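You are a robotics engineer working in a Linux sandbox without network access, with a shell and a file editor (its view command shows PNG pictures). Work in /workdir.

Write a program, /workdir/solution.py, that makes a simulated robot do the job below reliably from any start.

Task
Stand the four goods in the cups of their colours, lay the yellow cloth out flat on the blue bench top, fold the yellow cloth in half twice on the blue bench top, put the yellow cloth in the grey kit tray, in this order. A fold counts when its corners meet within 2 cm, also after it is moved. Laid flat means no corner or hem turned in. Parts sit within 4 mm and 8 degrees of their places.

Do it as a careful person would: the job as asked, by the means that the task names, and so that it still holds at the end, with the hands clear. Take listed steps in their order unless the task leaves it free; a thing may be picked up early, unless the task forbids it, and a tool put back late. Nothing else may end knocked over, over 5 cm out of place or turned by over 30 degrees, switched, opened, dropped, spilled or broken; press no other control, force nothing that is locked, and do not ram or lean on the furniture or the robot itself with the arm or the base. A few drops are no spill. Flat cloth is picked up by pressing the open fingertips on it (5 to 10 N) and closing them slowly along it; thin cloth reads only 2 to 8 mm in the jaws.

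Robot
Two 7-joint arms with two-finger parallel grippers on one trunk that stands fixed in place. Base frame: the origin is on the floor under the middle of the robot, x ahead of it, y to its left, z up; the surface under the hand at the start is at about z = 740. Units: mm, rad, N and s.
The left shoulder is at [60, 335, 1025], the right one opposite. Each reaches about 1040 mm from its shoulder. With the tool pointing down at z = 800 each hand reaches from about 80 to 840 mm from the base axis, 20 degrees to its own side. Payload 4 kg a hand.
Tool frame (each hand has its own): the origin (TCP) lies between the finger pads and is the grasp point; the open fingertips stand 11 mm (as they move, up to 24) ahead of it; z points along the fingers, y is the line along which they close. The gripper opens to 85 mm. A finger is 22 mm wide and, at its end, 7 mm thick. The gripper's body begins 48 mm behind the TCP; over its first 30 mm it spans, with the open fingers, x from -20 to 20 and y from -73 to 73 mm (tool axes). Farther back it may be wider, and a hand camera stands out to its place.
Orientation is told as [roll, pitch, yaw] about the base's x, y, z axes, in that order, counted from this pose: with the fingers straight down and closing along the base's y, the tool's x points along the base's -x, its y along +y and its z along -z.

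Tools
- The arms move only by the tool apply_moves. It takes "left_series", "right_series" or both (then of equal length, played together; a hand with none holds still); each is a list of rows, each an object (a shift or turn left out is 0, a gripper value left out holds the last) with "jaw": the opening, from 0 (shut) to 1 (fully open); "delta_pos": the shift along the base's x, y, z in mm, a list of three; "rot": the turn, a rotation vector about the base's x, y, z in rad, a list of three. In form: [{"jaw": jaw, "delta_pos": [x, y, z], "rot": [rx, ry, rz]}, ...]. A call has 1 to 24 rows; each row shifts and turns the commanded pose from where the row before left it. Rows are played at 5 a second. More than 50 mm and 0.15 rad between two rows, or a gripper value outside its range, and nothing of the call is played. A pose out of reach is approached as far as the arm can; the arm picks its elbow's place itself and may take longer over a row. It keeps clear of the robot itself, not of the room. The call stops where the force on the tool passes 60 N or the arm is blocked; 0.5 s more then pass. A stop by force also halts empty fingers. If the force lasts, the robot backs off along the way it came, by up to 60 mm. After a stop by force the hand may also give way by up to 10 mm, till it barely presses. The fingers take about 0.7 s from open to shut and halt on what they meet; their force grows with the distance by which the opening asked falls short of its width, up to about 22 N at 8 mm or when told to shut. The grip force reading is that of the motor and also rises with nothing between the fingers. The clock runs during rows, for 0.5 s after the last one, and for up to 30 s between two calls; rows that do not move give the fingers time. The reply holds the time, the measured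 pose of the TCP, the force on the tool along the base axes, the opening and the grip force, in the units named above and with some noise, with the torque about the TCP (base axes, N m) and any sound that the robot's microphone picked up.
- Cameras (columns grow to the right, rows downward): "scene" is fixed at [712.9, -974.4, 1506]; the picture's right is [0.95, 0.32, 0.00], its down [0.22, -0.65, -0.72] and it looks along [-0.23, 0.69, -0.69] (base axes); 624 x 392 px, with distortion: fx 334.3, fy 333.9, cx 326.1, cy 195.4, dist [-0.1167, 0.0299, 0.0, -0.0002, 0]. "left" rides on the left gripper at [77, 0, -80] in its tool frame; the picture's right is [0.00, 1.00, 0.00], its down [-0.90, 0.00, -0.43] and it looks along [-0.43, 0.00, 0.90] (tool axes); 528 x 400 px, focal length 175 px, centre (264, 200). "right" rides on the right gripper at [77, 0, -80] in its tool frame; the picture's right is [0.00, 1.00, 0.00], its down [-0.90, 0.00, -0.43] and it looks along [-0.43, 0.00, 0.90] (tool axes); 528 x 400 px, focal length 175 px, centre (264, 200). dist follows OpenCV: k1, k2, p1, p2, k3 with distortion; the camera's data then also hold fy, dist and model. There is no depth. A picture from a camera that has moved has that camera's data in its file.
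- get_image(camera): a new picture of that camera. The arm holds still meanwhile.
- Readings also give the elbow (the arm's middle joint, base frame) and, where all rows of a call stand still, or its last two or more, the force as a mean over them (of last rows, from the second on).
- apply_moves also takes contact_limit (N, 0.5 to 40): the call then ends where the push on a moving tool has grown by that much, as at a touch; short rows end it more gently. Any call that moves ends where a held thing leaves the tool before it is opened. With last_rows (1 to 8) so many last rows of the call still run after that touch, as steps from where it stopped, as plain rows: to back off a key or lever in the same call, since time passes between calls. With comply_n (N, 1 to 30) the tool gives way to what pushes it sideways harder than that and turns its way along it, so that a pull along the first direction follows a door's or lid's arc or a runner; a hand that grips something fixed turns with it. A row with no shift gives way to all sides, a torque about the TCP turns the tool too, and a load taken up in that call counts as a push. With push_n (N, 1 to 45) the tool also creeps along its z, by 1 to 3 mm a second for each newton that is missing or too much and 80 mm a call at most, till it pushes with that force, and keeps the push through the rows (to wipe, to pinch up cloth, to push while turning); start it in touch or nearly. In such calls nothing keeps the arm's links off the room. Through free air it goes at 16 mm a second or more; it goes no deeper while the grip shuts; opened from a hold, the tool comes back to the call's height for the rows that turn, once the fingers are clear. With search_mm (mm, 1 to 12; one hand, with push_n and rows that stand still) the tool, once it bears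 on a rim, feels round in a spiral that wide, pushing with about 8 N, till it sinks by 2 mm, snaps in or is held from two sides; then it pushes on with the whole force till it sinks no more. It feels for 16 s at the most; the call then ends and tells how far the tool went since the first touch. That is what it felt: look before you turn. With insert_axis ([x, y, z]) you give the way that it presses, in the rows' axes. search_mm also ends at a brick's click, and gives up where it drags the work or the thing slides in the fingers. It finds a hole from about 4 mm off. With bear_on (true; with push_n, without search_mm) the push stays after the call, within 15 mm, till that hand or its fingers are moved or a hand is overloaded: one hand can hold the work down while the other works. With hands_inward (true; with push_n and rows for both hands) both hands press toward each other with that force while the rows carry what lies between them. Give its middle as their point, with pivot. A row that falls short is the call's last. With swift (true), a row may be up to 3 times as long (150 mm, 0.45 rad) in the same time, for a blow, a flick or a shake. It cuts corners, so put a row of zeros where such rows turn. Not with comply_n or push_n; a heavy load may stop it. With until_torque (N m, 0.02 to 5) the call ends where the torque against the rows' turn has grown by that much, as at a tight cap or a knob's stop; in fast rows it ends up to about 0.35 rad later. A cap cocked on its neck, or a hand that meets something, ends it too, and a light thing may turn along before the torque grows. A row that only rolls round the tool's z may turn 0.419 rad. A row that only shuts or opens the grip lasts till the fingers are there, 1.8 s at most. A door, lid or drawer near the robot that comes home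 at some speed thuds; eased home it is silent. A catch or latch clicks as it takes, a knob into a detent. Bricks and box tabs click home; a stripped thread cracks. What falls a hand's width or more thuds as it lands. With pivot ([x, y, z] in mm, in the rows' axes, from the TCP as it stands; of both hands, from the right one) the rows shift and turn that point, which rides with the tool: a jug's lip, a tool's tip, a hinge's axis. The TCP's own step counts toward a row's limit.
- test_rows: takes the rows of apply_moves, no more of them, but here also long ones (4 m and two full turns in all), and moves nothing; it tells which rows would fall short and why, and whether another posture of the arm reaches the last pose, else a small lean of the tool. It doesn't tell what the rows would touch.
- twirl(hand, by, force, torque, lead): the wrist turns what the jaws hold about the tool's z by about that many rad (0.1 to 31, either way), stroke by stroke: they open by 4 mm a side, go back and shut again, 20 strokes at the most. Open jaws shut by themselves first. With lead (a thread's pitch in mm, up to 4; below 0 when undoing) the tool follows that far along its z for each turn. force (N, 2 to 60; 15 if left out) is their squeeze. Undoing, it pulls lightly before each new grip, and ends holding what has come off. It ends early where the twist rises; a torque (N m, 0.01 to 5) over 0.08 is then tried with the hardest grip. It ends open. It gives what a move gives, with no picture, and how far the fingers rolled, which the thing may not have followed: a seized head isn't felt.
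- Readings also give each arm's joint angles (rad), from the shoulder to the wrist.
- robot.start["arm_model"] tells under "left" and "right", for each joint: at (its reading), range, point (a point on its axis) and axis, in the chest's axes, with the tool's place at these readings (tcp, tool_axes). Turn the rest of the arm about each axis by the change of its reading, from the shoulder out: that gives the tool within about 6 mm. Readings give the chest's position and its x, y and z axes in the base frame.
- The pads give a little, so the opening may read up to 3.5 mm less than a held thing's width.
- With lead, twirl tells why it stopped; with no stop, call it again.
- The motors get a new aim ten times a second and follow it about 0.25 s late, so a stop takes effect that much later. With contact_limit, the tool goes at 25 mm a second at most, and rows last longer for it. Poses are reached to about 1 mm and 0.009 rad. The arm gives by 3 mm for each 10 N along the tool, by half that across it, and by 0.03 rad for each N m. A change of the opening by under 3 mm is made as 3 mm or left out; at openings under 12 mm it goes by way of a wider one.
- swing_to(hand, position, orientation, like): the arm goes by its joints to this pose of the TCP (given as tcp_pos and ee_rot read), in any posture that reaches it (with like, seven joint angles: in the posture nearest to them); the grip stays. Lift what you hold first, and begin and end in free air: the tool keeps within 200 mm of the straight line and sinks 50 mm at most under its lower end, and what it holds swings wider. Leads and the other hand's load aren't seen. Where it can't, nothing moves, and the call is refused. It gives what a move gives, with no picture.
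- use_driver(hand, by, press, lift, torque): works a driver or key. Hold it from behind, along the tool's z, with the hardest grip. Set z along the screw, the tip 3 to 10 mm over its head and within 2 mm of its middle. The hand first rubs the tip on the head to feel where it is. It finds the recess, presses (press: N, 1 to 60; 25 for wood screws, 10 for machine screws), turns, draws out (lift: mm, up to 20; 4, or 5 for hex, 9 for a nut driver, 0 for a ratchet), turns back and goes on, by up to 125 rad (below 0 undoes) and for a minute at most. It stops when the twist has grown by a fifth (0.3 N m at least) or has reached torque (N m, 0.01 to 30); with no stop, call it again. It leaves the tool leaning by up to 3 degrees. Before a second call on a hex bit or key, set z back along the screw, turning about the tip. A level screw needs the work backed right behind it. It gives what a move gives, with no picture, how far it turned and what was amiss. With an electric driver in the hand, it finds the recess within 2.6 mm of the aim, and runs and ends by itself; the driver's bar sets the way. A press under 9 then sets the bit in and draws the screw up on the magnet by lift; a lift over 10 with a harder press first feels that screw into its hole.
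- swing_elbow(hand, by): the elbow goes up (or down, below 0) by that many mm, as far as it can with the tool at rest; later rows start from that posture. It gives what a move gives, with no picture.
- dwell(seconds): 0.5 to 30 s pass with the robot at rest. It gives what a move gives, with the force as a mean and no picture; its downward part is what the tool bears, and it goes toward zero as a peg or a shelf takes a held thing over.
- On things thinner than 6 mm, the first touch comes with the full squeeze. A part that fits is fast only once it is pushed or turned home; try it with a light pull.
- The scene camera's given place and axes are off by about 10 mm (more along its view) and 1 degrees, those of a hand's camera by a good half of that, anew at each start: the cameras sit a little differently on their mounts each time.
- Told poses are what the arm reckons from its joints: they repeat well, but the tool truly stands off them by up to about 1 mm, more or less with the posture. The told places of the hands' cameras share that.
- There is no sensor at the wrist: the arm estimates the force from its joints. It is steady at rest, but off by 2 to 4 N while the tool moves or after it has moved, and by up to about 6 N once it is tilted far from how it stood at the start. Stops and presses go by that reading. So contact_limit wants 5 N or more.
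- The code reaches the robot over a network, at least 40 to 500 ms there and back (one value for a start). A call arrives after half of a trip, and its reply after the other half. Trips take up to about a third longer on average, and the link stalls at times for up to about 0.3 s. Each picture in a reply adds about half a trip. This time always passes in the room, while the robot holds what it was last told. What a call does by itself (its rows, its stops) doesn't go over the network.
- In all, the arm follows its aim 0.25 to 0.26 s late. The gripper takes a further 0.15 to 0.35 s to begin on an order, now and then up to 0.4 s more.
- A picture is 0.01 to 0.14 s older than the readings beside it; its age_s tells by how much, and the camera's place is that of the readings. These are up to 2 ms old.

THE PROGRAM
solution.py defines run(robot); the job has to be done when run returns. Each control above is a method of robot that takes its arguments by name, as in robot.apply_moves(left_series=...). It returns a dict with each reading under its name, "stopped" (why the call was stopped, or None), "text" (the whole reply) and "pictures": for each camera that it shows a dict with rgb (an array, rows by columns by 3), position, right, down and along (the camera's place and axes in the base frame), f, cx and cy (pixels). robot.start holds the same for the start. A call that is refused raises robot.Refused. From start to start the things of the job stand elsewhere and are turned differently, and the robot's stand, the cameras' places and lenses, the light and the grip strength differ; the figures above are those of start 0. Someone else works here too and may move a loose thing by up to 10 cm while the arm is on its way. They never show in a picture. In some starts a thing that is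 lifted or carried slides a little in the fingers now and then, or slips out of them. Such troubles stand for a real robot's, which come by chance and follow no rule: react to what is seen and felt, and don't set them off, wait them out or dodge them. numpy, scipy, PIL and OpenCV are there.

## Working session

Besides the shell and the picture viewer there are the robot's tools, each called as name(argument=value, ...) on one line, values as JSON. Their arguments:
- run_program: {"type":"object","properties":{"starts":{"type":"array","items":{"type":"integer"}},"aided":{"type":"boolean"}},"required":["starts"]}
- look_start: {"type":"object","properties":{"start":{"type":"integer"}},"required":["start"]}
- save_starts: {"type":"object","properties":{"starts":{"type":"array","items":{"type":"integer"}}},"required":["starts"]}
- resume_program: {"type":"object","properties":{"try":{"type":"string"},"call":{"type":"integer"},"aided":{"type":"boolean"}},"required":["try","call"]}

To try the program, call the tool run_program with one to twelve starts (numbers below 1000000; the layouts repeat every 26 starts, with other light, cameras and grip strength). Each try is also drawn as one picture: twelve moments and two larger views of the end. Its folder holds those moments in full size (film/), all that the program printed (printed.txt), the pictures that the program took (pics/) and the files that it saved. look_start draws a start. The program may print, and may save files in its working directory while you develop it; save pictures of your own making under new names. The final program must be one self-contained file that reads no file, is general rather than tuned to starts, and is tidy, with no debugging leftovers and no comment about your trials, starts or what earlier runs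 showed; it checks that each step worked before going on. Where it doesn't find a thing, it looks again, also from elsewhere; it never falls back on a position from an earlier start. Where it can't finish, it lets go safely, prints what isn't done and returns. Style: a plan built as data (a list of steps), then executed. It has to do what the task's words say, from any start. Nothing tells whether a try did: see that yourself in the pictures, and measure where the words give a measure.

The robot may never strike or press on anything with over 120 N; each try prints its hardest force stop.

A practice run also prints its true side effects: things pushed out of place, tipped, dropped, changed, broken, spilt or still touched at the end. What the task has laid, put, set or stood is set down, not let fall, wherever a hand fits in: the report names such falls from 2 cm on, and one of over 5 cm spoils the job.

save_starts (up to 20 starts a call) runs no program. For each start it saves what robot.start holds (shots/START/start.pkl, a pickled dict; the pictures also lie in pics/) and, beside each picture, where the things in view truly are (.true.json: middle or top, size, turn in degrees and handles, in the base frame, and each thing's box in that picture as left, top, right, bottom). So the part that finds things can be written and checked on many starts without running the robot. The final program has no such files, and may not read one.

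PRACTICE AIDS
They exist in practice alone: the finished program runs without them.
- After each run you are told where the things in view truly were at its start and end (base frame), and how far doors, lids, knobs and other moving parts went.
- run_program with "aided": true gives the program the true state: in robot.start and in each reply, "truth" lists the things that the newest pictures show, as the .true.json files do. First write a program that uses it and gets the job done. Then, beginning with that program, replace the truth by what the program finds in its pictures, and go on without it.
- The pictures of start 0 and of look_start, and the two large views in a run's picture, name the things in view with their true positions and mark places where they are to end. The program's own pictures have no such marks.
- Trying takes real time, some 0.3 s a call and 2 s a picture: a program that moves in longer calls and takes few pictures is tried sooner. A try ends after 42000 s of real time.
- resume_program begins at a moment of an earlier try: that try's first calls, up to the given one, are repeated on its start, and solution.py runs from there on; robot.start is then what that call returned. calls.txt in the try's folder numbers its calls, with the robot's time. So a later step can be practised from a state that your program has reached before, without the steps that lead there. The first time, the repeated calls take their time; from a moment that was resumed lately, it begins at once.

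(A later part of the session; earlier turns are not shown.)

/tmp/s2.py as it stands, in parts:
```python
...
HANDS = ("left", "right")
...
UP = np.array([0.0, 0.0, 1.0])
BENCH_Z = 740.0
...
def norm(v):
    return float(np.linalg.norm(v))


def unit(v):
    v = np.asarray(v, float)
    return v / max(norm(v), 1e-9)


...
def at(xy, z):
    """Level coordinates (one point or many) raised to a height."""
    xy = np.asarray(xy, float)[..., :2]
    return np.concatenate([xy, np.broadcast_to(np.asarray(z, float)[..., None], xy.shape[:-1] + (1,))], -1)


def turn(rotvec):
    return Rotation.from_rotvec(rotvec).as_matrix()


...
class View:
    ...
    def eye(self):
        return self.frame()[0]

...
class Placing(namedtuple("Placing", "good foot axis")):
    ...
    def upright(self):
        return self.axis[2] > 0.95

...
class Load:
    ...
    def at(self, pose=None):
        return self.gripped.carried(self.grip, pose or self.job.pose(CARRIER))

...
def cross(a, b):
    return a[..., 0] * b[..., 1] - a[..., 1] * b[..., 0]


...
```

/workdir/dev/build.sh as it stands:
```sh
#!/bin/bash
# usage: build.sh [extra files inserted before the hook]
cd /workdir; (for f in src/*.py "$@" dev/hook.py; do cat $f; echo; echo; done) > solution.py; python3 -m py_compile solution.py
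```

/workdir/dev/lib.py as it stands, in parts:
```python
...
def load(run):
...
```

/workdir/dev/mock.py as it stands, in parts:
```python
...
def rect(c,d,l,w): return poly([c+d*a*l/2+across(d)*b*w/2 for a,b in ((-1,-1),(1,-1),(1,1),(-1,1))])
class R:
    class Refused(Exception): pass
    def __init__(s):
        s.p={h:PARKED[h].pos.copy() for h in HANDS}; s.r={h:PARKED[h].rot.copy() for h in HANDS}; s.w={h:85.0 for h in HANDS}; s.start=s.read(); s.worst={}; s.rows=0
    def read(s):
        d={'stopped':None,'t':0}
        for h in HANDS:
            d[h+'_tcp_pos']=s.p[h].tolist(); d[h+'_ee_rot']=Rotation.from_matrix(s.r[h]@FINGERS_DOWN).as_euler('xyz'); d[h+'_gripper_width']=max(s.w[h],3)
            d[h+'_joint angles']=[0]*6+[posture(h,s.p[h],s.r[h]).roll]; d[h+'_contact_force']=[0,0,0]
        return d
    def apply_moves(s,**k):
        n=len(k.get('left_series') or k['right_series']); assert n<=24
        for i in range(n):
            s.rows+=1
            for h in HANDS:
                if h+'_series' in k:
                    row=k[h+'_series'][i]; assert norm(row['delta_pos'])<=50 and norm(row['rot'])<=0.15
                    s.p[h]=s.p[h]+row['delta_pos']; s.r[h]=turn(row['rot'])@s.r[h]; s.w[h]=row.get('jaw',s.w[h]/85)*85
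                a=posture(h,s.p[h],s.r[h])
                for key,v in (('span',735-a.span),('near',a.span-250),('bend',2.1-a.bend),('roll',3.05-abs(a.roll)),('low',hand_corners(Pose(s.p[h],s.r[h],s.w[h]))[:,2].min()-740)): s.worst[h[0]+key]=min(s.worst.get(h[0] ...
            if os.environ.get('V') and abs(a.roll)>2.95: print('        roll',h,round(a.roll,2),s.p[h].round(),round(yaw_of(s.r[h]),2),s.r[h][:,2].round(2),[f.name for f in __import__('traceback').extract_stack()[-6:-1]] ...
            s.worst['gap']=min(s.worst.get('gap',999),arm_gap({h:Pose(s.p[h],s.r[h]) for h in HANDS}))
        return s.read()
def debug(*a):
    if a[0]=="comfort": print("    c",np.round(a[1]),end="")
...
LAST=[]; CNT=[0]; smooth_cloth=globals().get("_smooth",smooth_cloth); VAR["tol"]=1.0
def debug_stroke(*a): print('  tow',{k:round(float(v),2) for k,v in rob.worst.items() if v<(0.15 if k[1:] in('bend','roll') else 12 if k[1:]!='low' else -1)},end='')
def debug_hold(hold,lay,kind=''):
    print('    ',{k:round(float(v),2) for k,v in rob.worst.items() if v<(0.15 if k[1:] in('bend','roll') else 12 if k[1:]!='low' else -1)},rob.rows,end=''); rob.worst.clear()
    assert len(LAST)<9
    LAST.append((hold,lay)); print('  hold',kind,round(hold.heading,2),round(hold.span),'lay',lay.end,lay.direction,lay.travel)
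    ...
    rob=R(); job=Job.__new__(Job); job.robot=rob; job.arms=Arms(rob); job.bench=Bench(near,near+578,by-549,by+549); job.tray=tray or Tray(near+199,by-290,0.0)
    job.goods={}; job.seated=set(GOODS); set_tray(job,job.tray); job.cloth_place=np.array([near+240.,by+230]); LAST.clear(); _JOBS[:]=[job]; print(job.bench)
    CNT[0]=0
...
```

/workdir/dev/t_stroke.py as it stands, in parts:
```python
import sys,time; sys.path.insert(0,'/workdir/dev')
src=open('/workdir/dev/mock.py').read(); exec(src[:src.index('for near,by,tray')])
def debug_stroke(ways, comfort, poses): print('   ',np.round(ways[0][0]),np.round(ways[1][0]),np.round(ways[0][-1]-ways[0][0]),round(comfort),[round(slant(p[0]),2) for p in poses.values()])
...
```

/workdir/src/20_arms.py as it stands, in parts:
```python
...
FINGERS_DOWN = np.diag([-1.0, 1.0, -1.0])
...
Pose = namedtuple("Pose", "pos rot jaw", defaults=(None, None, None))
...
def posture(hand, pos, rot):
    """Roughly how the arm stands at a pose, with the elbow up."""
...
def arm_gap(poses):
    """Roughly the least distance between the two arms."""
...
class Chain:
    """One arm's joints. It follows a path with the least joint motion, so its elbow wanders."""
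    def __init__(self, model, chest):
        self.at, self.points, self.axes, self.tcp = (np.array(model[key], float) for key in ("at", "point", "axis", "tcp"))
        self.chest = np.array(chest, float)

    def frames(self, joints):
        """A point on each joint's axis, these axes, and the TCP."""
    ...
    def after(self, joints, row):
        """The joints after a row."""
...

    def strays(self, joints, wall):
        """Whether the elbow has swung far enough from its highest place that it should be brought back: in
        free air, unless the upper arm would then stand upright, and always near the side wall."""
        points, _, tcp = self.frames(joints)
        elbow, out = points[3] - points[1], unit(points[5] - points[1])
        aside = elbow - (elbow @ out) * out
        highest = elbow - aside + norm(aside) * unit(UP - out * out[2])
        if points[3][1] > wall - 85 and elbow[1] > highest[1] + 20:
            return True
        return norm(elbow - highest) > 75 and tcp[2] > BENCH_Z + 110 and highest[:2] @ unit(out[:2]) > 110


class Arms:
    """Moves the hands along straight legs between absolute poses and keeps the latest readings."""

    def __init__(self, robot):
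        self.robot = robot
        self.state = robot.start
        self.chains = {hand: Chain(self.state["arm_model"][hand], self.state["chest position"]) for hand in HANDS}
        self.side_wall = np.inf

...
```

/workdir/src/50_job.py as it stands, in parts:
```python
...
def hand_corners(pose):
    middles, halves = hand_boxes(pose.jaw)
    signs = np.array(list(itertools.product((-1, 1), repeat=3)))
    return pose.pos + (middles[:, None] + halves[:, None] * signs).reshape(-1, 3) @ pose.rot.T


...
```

```bash
cd /workdir && python3 - <<'EOF'
p='src/20_arms.py'; s=open(p).read()
s=s.replace('''        self.at, self.points, self.axes, self.tcp = (np.array(model[key], float) for key in ("at", "point", "axis", "tcp"))
''','''        self.at, self.ranges, self.points, self.axes, self.tcp = (np.array(model[key], float)
                                                                  for key in ("at", "range", "point", "axis", "tcp"))
''')
a=s.index('    def strays'); b=s.index('class Arms')
s=s[:a]+'''    def strays(self, joints, wall):
        """Whether the elbow should be brought back to its highest place: near the side wall or a joint's end,
        or when it has swung far, the hand is in free air and the upper arm would not then stand upright."""
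        points, _, tcp = self.frames(joints)
        elbow, out = points[3] - points[1], unit(points[5] - points[1])
        aside = elbow - (elbow @ out) * out
        top = unit(UP - out * out[2])
        highest, swivel = elbow - aside + norm(aside) * top, np.arccos(np.clip(unit(aside) @ top, -1, 1))
        if points[3][1] > wall - 85 and elbow[1] > highest[1] + 20:
            return True
        if np.abs(self.ranges - joints[:, None]).min() < 0.1 and swivel > 0.15:
            return True
        return swivel > 0.35 and norm(aside) > 90 and tcp[2] > BENCH_Z + 85 and highest[:2] @ unit(out[:2]) > 110


'''+s[b:]
open(p,'w').write(s)
p='dev/mock.py'; s=open(p).read()
a=s.index('class R:'); b=s.index('def debug(')
s=s[:a]+'''import pickle; MODEL=pickle.load(open('/workdir/dev/ik.pkl','rb'))[0]
class R:
    class Refused(Exception): pass
    def __init__(s):
        s.c={h:Chain(MODEL[h],[0,0,1025]) for h in HANDS}; s.q={h:s.c[h].at.copy() for h in HANDS}; s.swings=0
        s.p={h:s.c[h].tcp+[0,0,1025] for h in HANDS}; s.r={h:np.array(MODEL[h]['tool_axes']).T for h in HANDS}; s.w={h:85.0 for h in HANDS}; s.start=s.read(); s.worst={}; s.rows=0
    def read(s):
        d={'stopped':None,'t':0,'arm_model':MODEL,'chest position':[0,0,1025]}
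        for h in HANDS:
            d[h+'_tcp_pos']=s.p[h].tolist(); d[h+'_ee_rot']=Rotation.from_matrix(s.r[h]@FINGERS_DOWN).as_euler('xyz'); d[h+'_gripper_width']=max(s.w[h],3)
            d[h+'_joint angles']=s.q[h].tolist(); d[h+'_contact_force']=[0,0,0]
        return d
    def settle(s,h):
        c=s.c[h]; Q=np.eye(3)
        for own in turn(c.axes*(s.q[h]-c.at)[:,None]): Q=Q@own
        Q=Q@np.array(MODEL[h]['tool_axes']).T; s.q[h]=c.after(s.q[h],dict(delta_pos=s.p[h]-c.frames(s.q[h])[2],rot=Rotation.from_matrix(s.r[h]@Q.T).as_rotvec()))
    def swing_elbow(s,hand,by):
        c=s.c[hand]; s.swings+=1
        for _ in range(200):
            P,A,t=c.frames(s.q[hand]); n=np.linalg.svd(np.c_[np.cross(A,t-P)/1000,A].T)[2][-1]*0.03
            z=[c.frames(s.q[hand]+k*n)[0][3][2] for k in (0,1,-1)]; k=np.argmax(z)
            if k==0: break
            s.q[hand]=s.q[hand]+n*(0,1,-1)[k]
        s.settle(hand); return s.read()
    def apply_moves(s,**k):
        n=len(k.get('left_series') or k['right_series']); assert n<=24
        for i in range(n):
            s.rows+=1
            for h in HANDS:
                if h+'_series' in k:
                    row=k[h+'_series'][i]; assert norm(row['delta_pos'])<=50 and norm(row['rot'])<=0.15
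                    s.p[h]=s.p[h]+row['delta_pos']; s.r[h]=turn(row['rot'])@s.r[h]; s.w[h]=row.get('jaw',s.w[h]/85)*85
                    s.q[h]=s.c[h].after(s.q[h],row); s.settle(h)
                a=posture(h,s.p[h],s.r[h]); q=s.q[h]; lim=np.minimum(q-s.c[h].ranges[:,0],s.c[h].ranges[:,1]-q)
                for key,v in (('span',735-a.span),('j%d'%(lim.argmin()+1),100*lim.min()+8),('q2',100*q[1]+12),('wall',job.bench.left-s.c[h].frames(q)[0][3][1]-55),('low',hand_corners(Pose(s.p[h],s.r[h],s.w[h]))[:,2].min()-740)): s.worst[h[0]+key]=min(s.worst.get(h[0]+key,999),v)
            s.worst['gap']=min(s.worst.get('gap',999),arm_gap({h:Pose(s.p[h],s.r[h]) for h in HANDS}))
        return s.read()
def report():
    print(' ',{k:round(float(v)) for k,v in rob.worst.items() if v<(-8 if k[1:]=='low' else 0 if k[1:]=='span' else 10)} or '',f'sw{rob.swings}',end=''); rob.worst.clear(); rob.swings=0
'''+s[b:]
import re
a=s.index('def debug_stroke'); b=s.index('    assert len(LAST)')
s=s[:a]+"def debug_stroke(*a): report(); print('  tow',end='')\ndef debug_hold(hold,lay,kind=''):\n    report()\n"+s[b:]
s=s.replace("job.goods={};","job.arms.side_wall=job.bench.left; job.goods={};")
open(p,'w').write(s)
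EOF
dev/build.sh exp/dbg.py exp/v3.py && time python3 dev/mock.py 2>&1 | cut -c1-190 | head -50
```

```text
Bench(near=216, far=794, right=-604, left=494)
   sw1  hold tip 0.0 0 lay [455. 270.] [-0.  1.] 490
    c 5.0   sw0  hold length 1.5 322 lay [285. 160.] [-1.  0.] 400
    c 30.0   sw1  hold edge 0.68 245 lay [655.  50.] [0.96 0.3 ] 340
   sw0  tow   sw0  tow    c -9.0    c -3.0    c -6.0    c 23.0   sw0  hold length 0.96 339 lay [285. 170.] [-1.  0.] 400
    c 30.0   sw1  hold edge 0.68 245 lay [655.  50.] [0.96 0.3 ] 340
   sw0  tow   sw0  tow    c -9.0    c -3.0    c -6.0   sw0  hold tip 0.0 0 lay [455. 270.] [-0.  1.] 490
    c 5.0   sw1  hold length 1.5 322 lay [285. 160.] [-1.  0.] 400
    c 30.0   sw0  hold edge 0.68 245 lay [655.  50.] [0.96 0.3 ] 340
    c 39.0   sw1  hold  1.87 291 lay [495. -20.] [ 0.34 -0.94] 270
    c 19.0   sw1FAILED AssertionError()
Bench(near=420, far=998, right=-454, left=644)
   sw1  hold tip 0.0 0 lay [550. 400.] [-0.  1.] 490
    c 40.0   sw1  hold length 1.5 322 lay [460. 140.] [-1.  0.] 340
    c 14.0   sw2  hold edge 0.68 245 lay [750. 140.] [ 1. -0.] 340
   sw0  tow   sw0  tow    c -71.0    c 42.0   sw1  hold edge 1.57 192 lay [460. 140.] [-1.  0.] 340
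   sw0  tow    c -41.0    c 12.0   sw0  hold edge 1.57 206 lay [750. 140.] [ 1. -0.] 340
   sw0  tow    c 51.0   sw0  hold  1.57 291 lay [590. 210.] [-0.34  0.94] 240
    c 20.0   sw0  hold  1.92 123 lay [530.  90.] [-1.  0.] 250
    c [ -44  -32 -361  -47 -678  -58]   sw4  hold  1.92 123 lay [530.  90.] [-1.  0.] 250
Bench(near=420, far=998, right=-604, left=494)
   sw1  hold tip 0.0 0 lay [550. 250.] [-0.  1.] 490
    c 55.0   sw0  hold length 1.5 322 lay [460.   0.] [-1.  0.] 400
    c 13.0   sw2  hold edge 0.68 245 lay [750.   0.] [ 1. -0.] 340
   sw1  tow   sw0  tow    c -45.0    c 64.0   sw0  hold edge 1.57 176 lay [460.   0.] [-1.  0.] 400
  {'gap': -3} sw0  tow   sw0  tow    c -11.0    c 19.0   sw1  hold edge 1.57 206 lay [750.   0.] [ 1. -0.] 340
    c 40.0   sw1  hold  1.57 291 lay [590. 140.] [-0.34  0.94] 240
    c 51.0   sw0  hold  1.92 123 lay [560. -20.] [-1.  0.] 250
    c [-102  -34 -418  -51 -737 -109]   sw4  hold  1.92 123 lay [560. -20.] [-1.  0.] 250
Bench(near=216, far=794, right=-454, left=644)
   sw1  hold tip 0.0 0 lay [455. 390.] [-0.  1.] 450
    c 17.0   sw0  hold length 1.5 322 lay [285. 350.] [-1.  0.] 400
    c 13.0   sw1  hold edge 0.68 245 lay [645. 200.] [0.96 0.3 ] 340
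  {'lq2': -4} sw0  tow   sw0  tow   sw0  tow    c 10.0   sw2  hold edge 0.3 193 lay [655. 200.] [0.96 0.3 ] 340
  {'lq2': 4} sw1  tow   sw0  tow    c 42.0   sw0  hold  1.87 291 lay [405. 240.] [-0.34  0.94] 270
    c 12.0   sw1  hold  1.92 123 lay [425. 120.] [-1.  0.] 250
    c [ -34  -34 -341  -53 -647  -60]   sw2  hold  1.92 123 lay [425. 120.] [-1.  0.] 250
Bench(near=216, far=794, right=-554, left=544)
   sw1  hold tip 0.0 0 lay [625. 330.] [-0.  1.] 490
    c 21.0   sw0  hold length 1.5 322 lay [285. 250.] [-1.  0.] 400
    c 12.0  {'lwall': -2} sw3  hold edge 0.68 245 lay [655. 180.] [ 0.96 -0.3 ] 340
   sw0  tow   sw1  tow    c 12.0   sw1  hold edge 2.84 193 lay [305. 270.] [-0.96  0.3 ] 340
   sw1  tow   sw1  tow    c 23.0   sw1  hold edge -0.3 207 lay [305. 200.] [-0.96 -0.3 ] 340
    c 11.0   sw0  hold  1.87 291 lay [485. 150.] [ 0.34 -0.94] 240
    c 10.0   sw1  hold  1.92 123 lay [415. 240.] [-1.  0.] 250
    c [ -46  -46  -34  -34 -307  -54]  {'gap': -5} sw2  hold  1.92 123 lay [415. 240.] [-1.  0.] 250
real	0m52.835s
user	0m50.795s
sys	0m0.185s
```

```bash
cd /workdir && cat dev/zoom.py; python3 dev/seq.py 8 0.5 021_start50:0:16 021_start45:2:18 021_start44:4:20
```

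```text
# usage: zoom.py cols RUN call:corner ... : close top views of a true corner
import sys,re; sys.path.insert(0,'/workdir/dev'); from lib import *
ims=[]
for a in sys.argv[2:]:
    if '_' in a: run=a; L,cams,V,b,t=loadc(run); continue
    i,k=map(int,a.split(':')); v=[v for v in V if v.i<=i][-1]; T=thing(v.truth,'cloth'); p=np.array(T['own_corners'][k])
    im=topview(v,c=p[:2],half=65,cell=0.5); g=cv2.cvtColor(im,cv2.COLOR_BGR2GRAY).astype(float); m=np.median(g[g>np.percentile(g,55)])
    im=np.clip(im*(np.clip(1+2.2*(g-m)/m,0.3,1.5)/np.maximum(g/m,0.2)*(g>0.72*m)+(g<=0.72*m))[...,None],0,255).astype('uint8')
    cv2.putText(im,f'{run[9:]} #{v.i} c{k} z{int(p[2])}',(4,16),0,0.5,(255,255,255),1); ims.append(im)
tile(ims,int(sys.argv[1]))
```

View /workdir/view/a.png

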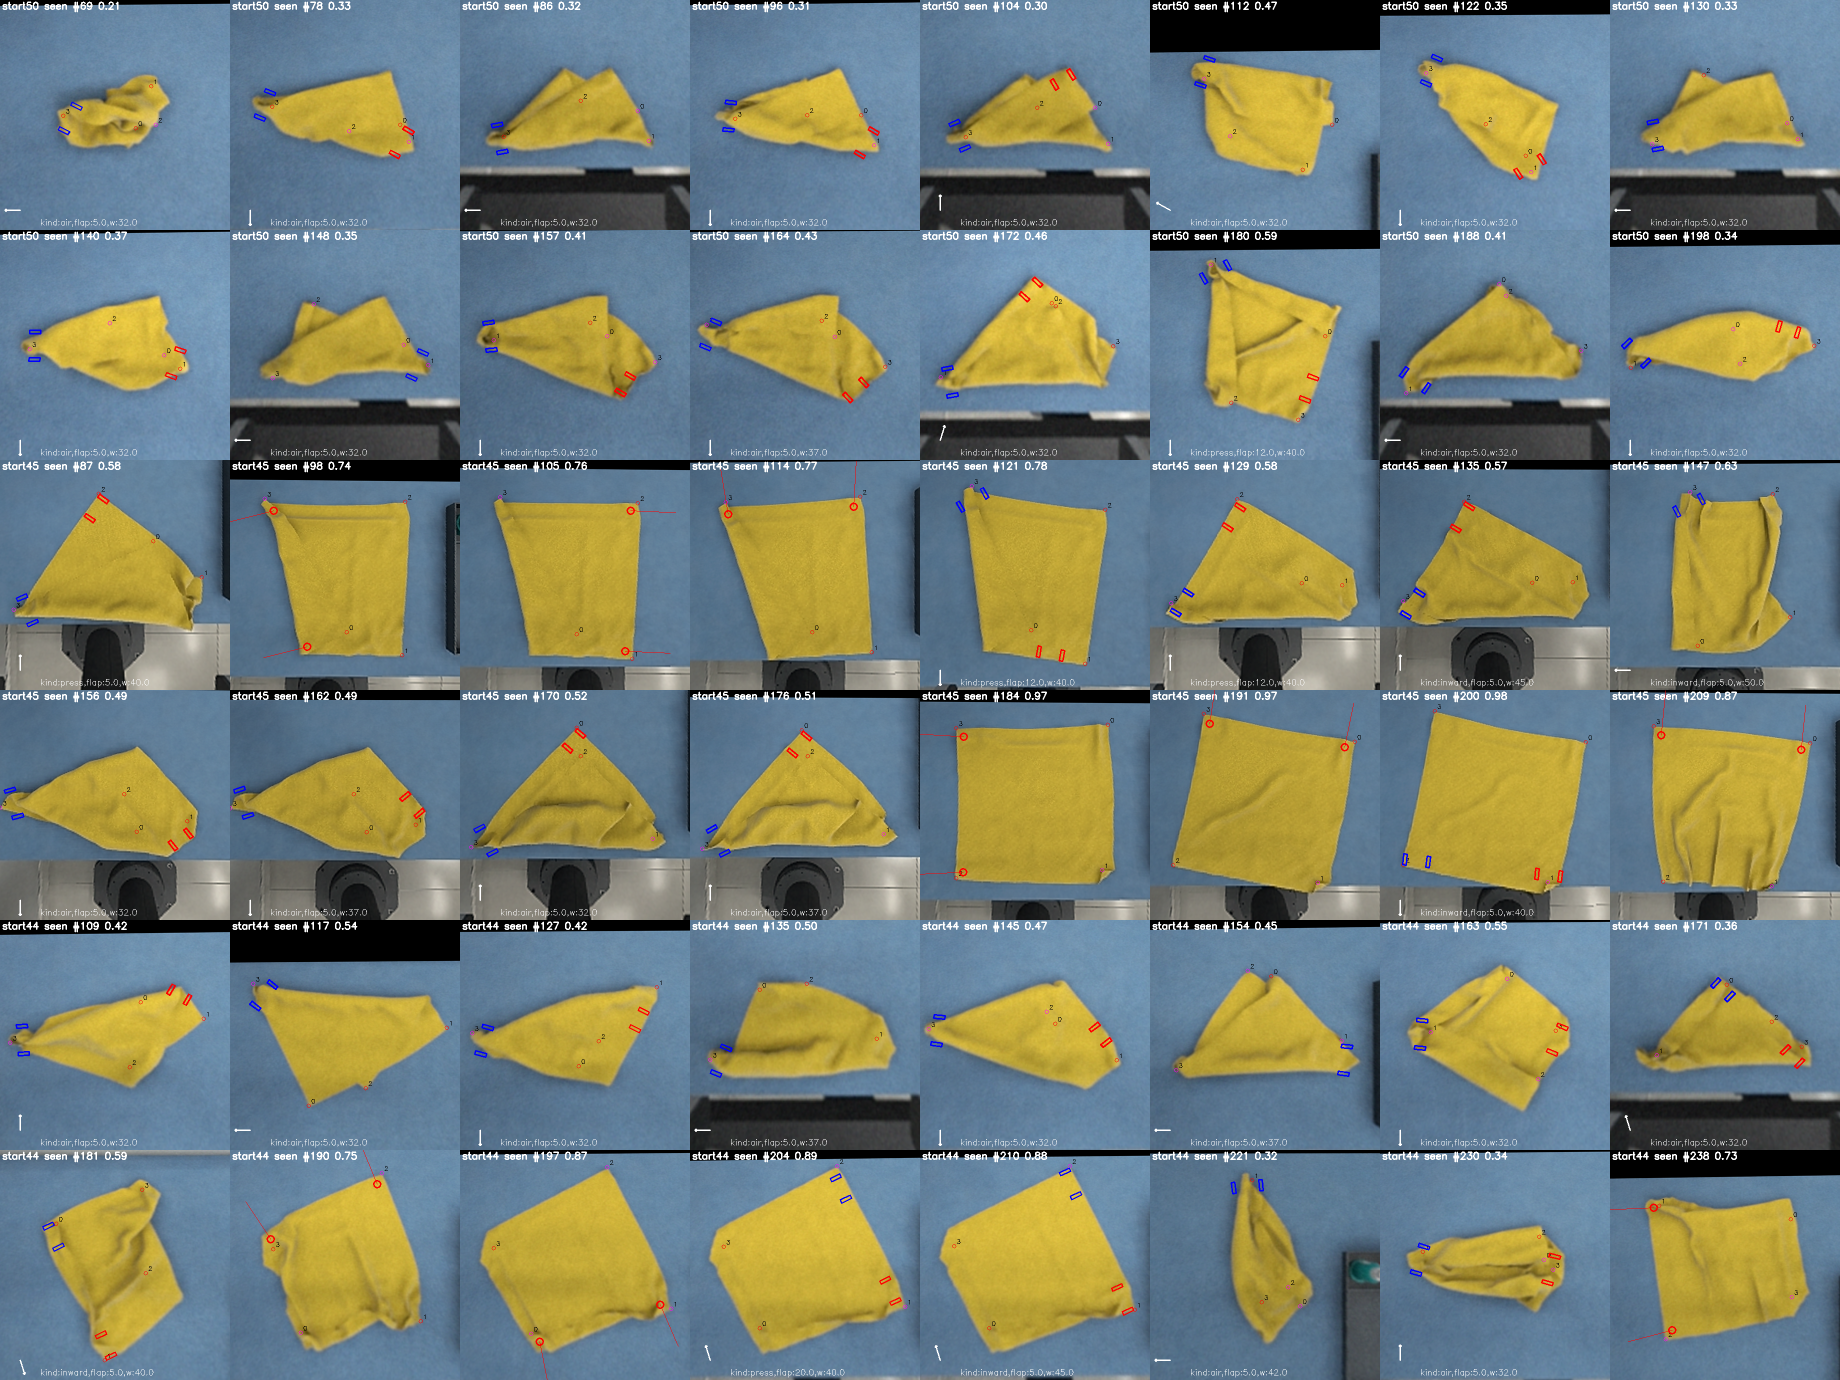

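```bash
cd /workdir && wc -l src/*.py exp/*.py dev/*.py dev/*.sh
```

```text
    65 src/10_head.py
   216 src/20_arms.py
   124 src/30_views.py
   186 src/40_scene.py
   168 src/45_goods_seen.py
   183 src/50_job.py
   103 src/60_goods.py
   158 src/62_goods_plan.py
   184 src/64_goods_move.py
    98 src/70_cloth_seen.py
   227 src/72_cloth_hands.py
    63 src/73_smooth.py
   170 src/74_spread.py
   103 src/76_fold.py
    22 src/90_plan.py
    81 exp/base.py
    24 exp/dbg.py
    49 exp/e1.py
    20 exp/m1.py
    13 exp/m2.py
    30 exp/m3.py
    18 exp/m4.py
    15 exp/m5.py
    19 exp/m6.py
    17 exp/state.py
    30 exp/v1.py
    46 exp/v2.py
    36 exp/v3.py
    44 dev/base0.py
    28 dev/cal0.py
    66 dev/cal1.py
    35 dev/col0.py
    38 dev/hook.py
     8 dev/ik2.py
    15 dev/ikdata.py
    38 dev/ikfit.py
    64 dev/lib.py
     1 dev/lim.py
    26 dev/mkstate.py
    74 dev/mock.py
    10 dev/mont.py
    25 dev/prof0.py
    20 dev/seq.py
    10 dev/show.py
     7 dev/side.py
    28 dev/story.py
    15 dev/summ.py
    14 dev/t_cal.py
     9 dev/t_flat.py
    14 dev/t_hover.py
     7 dev/t_loc.py
    10 dev/t_match.py
    10 dev/t_out.py
    13 dev/t_plan.py
    15 dev/t_policy.py
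    21 dev/t_prof.py
    15 dev/t_sag.py
    13 dev/t_seat.py
    16 dev/t_slide.py
    11 dev/t_stroke.py
    10 dev/tile.py
    11 dev/tops.py
    10 dev/zoom.py
     3 dev/build.sh
     3 dev/sum.sh
  3225 total
```

```bash
cd /workdir && cat src/10_head.py src/20_arms.py
```

```text
"""Stand four goods in their cups, spread a cloth, fold it twice and lay it in the tray.

Lengths are in mm and angles in rad, in the robot's base frame unless said otherwise.
The job is the list PLAN at the end of this file; run() works through it.
"""
import contextlib
import itertools
from collections import namedtuple
from functools import cached_property

import cv2
import numpy as np
from scipy.ndimage import gaussian_filter1d, map_coordinates, minimum_filter1d
from scipy.optimize import least_squares
from scipy.spatial.transform import Rotation

HANDS = ("left", "right")
SIDE = {"left": 1.0, "right": -1.0}
UP = np.array([0.0, 0.0, 1.0])
BENCH_Z = 740.0


class Trouble(Exception):
    """A step cannot go on as planned."""


def note(*words):
    """Tell how the job is going."""
    print(*words)


def norm(v):
    return float(np.linalg.norm(v))


def unit(v):
    v = np.asarray(v, float)
    return v / max(norm(v), 1e-9)


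def wrap(angle):
    return (angle + np.pi) % (2 * np.pi) - np.pi


def heading(v):
    return float(np.arctan2(v[1], v[0]))


def along(angle):
    return np.array([np.cos(angle), np.sin(angle)])


def across(v):
    """A level vector turned a quarter turn to the left."""
    return np.array([-v[1], v[0]])


def at(xy, z):
    """Level coordinates (one point or many) raised to a height."""
    xy = np.asarray(xy, float)[..., :2]
    return np.concatenate([xy, np.broadcast_to(np.asarray(z, float)[..., None], xy.shape[:-1] + (1,))], -1)


def turn(rotvec):
    return Rotation.from_rotvec(rotvec).as_matrix()
# ---------------------------------------------------------------- arms

FINGERS_DOWN = np.diag([-1.0, 1.0, -1.0])
JAW_MAX = 85.0
UPPER_ARM, FOREARM, WRIST_TO_TCP = 421.0, 314.0, 309.5
SHOULDER = {hand: np.array([60.0, 335.0 * SIDE[hand], 1025.0]) for hand in HANDS}

Pose = namedtuple("Pose", "pos rot jaw", defaults=(None, None, None))
Posture = namedtuple("Posture", "elbow wrist span bend roll")


def fingertip(opening):
    """How far the fingertips stand ahead of the TCP; they swing forward as they shut."""
    return np.sqrt(57.5 ** 2 - (opening / 2 - 5.5) ** 2) - 33.0


def tool(yaw, pitch=0.0, lean=(0.0, 0.0)):
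    """Tool axes: pitched about the closing line, turned by yaw, then leant so that the fingers
    point toward the level vector lean, by its length."""
    return turn([lean[1], -lean[0], 0.0]) @ turn(UP * yaw) @ turn([0.0, pitch, 0.0]) @ FINGERS_DOWN


def yaw_of(rot):
    return heading(rot[:, 1]) - np.pi / 2


def posture(hand, pos, rot):
    """Roughly how the arm stands at a pose, with the elbow up."""
    wrist = pos - WRIST_TO_TCP * rot[:, 2] - SHOULDER[hand]
    span = min(norm(wrist), UPPER_ARM + FOREARM - 1.0)
    out = unit(wrist)
    ahead = (span ** 2 + UPPER_ARM ** 2 - FOREARM ** 2) / (2 * span)
    elbow = ahead * out + np.sqrt(max(UPPER_ARM ** 2 - ahead ** 2, 0.0)) * unit(UP - out * out[2])
    forearm = unit(span * out - elbow)
    hinge = unit(np.cross(forearm, rot[:, 2]))
    roll = np.arctan2(-SIDE[hand] * hinge @ rot[:, 0], -hinge @ rot[:, 1])
    bend = np.arccos(np.clip(forearm @ rot[:, 2], -1, 1))
    return Posture(SHOULDER[hand] + elbow, SHOULDER[hand] + wrist, norm(wrist), float(bend), float(roll))


def ease(hand, pos, rot):
    """How far a pose lies inside the arm's comfortable range, in mm (below 0: outside it)."""
    _, _, span, bend, roll = posture(hand, pos, rot)
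    return min(722.0 - span, span - 275.0, 200 * (1.92 - bend), 200 * (bend - 0.3), 200 * (2.95 - abs(roll)))


def roll_room(hand, poses):
    """Like ease, for the wrist's roll on the way through several poses."""
    return 200 * (2.95 - np.abs(np.unwrap([posture(hand, pose.pos, pose.rot).roll for pose in poses])).max())


def arm_gap(poses):
    """Roughly the least distance between the two arms."""
    balls = []
    for hand, pose in poses.items():
        elbow, wrist = posture(hand, pose.pos, pose.rot)[:2]
        middles = np.r_[np.linspace(pose.pos - 60 * pose.rot[:, 2], wrist, 7), np.linspace(wrist, elbow, 8),
                        pose.pos + np.array([[75.0, 0, -87], [62, 0, -150]]) @ pose.rot.T]
        balls.append((middles, np.r_[60, 60, 60, 62, 66, 70, 70, [60] * 8, 36, 45]))
    (a, radii_a), (b, radii_b) = balls
    return float((np.linalg.norm(a[:, None] - b, axis=2) - radii_a[:, None] - radii_b).min())


def drawn_in(hand, pose):
    """The pose moved level toward the shoulder as far as the arm's length requires."""
    wrist = pose.pos - WRIST_TO_TCP * pose.rot[:, 2] - SHOULDER[hand]
    excess = norm(wrist[:2]) - np.sqrt(max(728.0 ** 2 - wrist[2] ** 2, 0.0))
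    return pose._replace(pos=pose.pos - max(excess, 0.0) * unit(at(wrist, 0.0)))


class Chain:
    """One arm's joints. It follows a path with the least joint motion, so its elbow wanders."""

    def __init__(self, model, chest):
        self.at, self.ranges, self.points, self.axes, self.tcp = (np.array(model[key], float)
                                                                  for key in ("at", "range", "point", "axis", "tcp"))
        self.chest = np.array(chest, float)

    def frames(self, joints):
        """A point on each joint's axis, these axes, and the TCP."""
        rot, shift, points, axes = np.eye(3), self.chest, [], []
        for point, axis, own in zip(self.points, self.axes, turn(self.axes * (joints - self.at)[:, None])):
            points.append(rot @ point + shift)
            axes.append(rot @ axis)
            rot = rot @ own
            shift = points[-1] - rot @ point
        return np.array(points), np.array(axes), rot @ self.tcp + shift

    def after(self, joints, row):
        """The joints after a row."""
        for _ in range(3):
            points, axes, tcp = self.frames(joints)
            jacobian = np.c_[np.cross(axes, tcp - points) / 1000, axes]
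            twist = np.r_[np.divide(row["delta_pos"], 1000), row["rot"]] / 3
            joints = joints + jacobian @ np.linalg.solve(jacobian.T @ jacobian + 1e-5 * np.eye(6), twist)
        return joints

    def strays(self, joints, wall):
        """Whether the elbow should be brought back to its highest place: near the side wall or a joint's end,
        or when it has swung far, the hand is in free air and the upper arm would not then stand upright."""
        points, _, tcp = self.frames(joints)
        elbow, out = points[3] - points[1], unit(points[5] - points[1])
        aside = elbow - (elbow @ out) * out
        top = unit(UP - out * out[2])
        highest, swivel = elbow - aside + norm(aside) * top, np.arccos(np.clip(unit(aside) @ top, -1, 1))
        if points[3][1] > wall - 85 and elbow[1] > highest[1] + 20:
            return True
        if np.abs(self.ranges - joints[:, None]).min() < 0.1 and swivel > 0.15:
            return True
        return swivel > 0.35 and norm(aside) > 90 and tcp[2] > BENCH_Z + 85 and highest[:2] @ unit(out[:2]) > 110


class Arms:
    """Moves the hands along straight legs between absolute poses and keeps the latest readings."""

    def __init__(self, robot):
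        self.robot = robot
        self.state = robot.start
        self.chains = {hand: Chain(self.state["arm_model"][hand], self.state["chest position"]) for hand in HANDS}
        self.side_wall = np.inf

    def pos(self, hand):
        return np.array(self.state[hand + "_tcp_pos"], float)

    def rot(self, hand):
        return Rotation.from_euler("xyz", self.state[hand + "_ee_rot"]).as_matrix() @ FINGERS_DOWN

    def opening(self, hand):
        return float(self.state[hand + "_gripper_width"])

    def tip(self, hand):
        return self.pos(hand) + self.rot(hand)[:, 2] * fingertip(self.opening(hand))

    def force(self, hand):
        return np.array(self.state.get(hand + "_mean force", self.state[hand + "_contact_force"]), float)

    def call(self, control, **arguments):
        try:
            self.state = getattr(self.robot, control)(**arguments)
        except self.robot.Refused as refusal:
            raise Trouble(f"{control} was refused: {refusal}") from refusal
        return self.state

    @staticmethod
    def _turns(hand, start, goal, joint):
        """Split a change of orientation into a roll about the tool's axis, taken the way round that
        the last joint allows from its present angle, and a tilt."""
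        tilt = np.cross(start.rot[:, 2], goal.rot[:, 2])
        tilt = unit(tilt) * np.arctan2(norm(tilt), start.rot[:, 2] @ goal.rot[:, 2])
        rest = start.rot.T @ turn(-tilt) @ goal.rot
        roll = np.arctan2(rest[1, 0], rest[0, 0])
        if abs(roll) > 0.7:
            change = posture(hand, goal.pos, goal.rot).roll - joint
            roll += 2 * np.pi * np.round((SIDE[hand] * change - roll) / (2 * np.pi))
        return roll, tilt

    def trace(self, legs):
        """The poses, row by row, of legs given as dicts: hand -> Pose, 'step' (mm a row), 'rows' (at least)."""
        hands = [hand for hand in HANDS if any(hand in leg for leg in legs)]
        path = {hand: [Pose(self.pos(hand), self.rot(hand))] for hand in hands}
        joints = {hand: self.state[hand + "_joint angles"][6] for hand in hands}
        for leg in legs:
            count, changes = leg.get("rows", 1), {}
            for hand in hands:
                start, goal = path[hand][-1], leg.get(hand, Pose())
                goal = Pose(start.pos if goal.pos is None else np.asarray(goal.pos, float),
                            start.rot if goal.rot is None else goal.rot, goal.jaw)
                roll, tilt = self._turns(hand, start, goal, joints[hand])
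                joints[hand] += SIDE[hand] * roll
                changes[hand] = start, goal, roll, tilt
                count = max(count, int(np.ceil(norm(goal.pos - start.pos) / leg.get("step", 48.0))),
                            int(np.ceil(np.hypot(roll, norm(tilt)) / 0.145)))
            for count in itertools.count(count):
                rows = {hand: [drawn_in(hand, Pose(start.pos + share * (goal.pos - start.pos),
                                                   turn(share * tilt) @ start.rot @ turn(UP * share * roll), goal.jaw))
                               for share in np.arange(1, count + 1) / count]
                        for hand, (start, goal, roll, tilt) in changes.items()}
                if all(norm(a.pos - b.pos) < 49.5 for h in hands for a, b in zip(path[h][-1:] + rows[h], rows[h])):
                    break
            for hand in hands:
                path[hand] += rows[hand]
        return path

    def _steady_rows(self, hand, rows):
        """How many of the rows can be played before the elbow strays."""
        joints = np.array(self.state[hand + "_joint angles"], float)
        for count, row in enumerate(rows):
            if count and self.chains[hand].strays(joints, self.side_wall):
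                return count
            joints = self.chains[hand].after(joints, row)
        return len(rows)

    def move(self, *legs, **options):
        """Play the legs, and raise the elbows on the way where they stray. Returns why the robot stopped
        or fell short, or None."""
        series = {}
        for hand, poses in self.trace(legs).items():
            rows = series[hand] = []
            for before, after in zip(poses, poses[1:]):
                rows.append({"delta_pos": (after.pos - before.pos).tolist(),
                             "rot": Rotation.from_matrix(after.rot @ before.rot.T).as_rotvec().tolist()})
                if after.jaw is not None:
                    rows[-1]["jaw"] = float(np.clip(after.jaw / JAW_MAX, 0.0, 1.0))
        while total := len(next(iter(series.values()))):
            size = int(np.ceil(total / np.ceil(total / 24)))
            steady = {hand: size if options else self._steady_rows(hand, rows[:size]) for hand, rows in series.items()}
            count = min(steady.values())
            reply = self.call("apply_moves", **{hand + "_series": rows[:count] for hand, rows in series.items()}, **options)
            short = [key for key in reply if "out of reach" in key]
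            if reply["stopped"] or short:
                return reply["stopped"] or short[0]
            for hand in series:
                if steady[hand] < min(size, count + 3) and self.call("swing_elbow", hand=hand, by=200.0)["stopped"]:
                    return self.state["stopped"]
                series[hand] = series[hand][count:]
        return None
```

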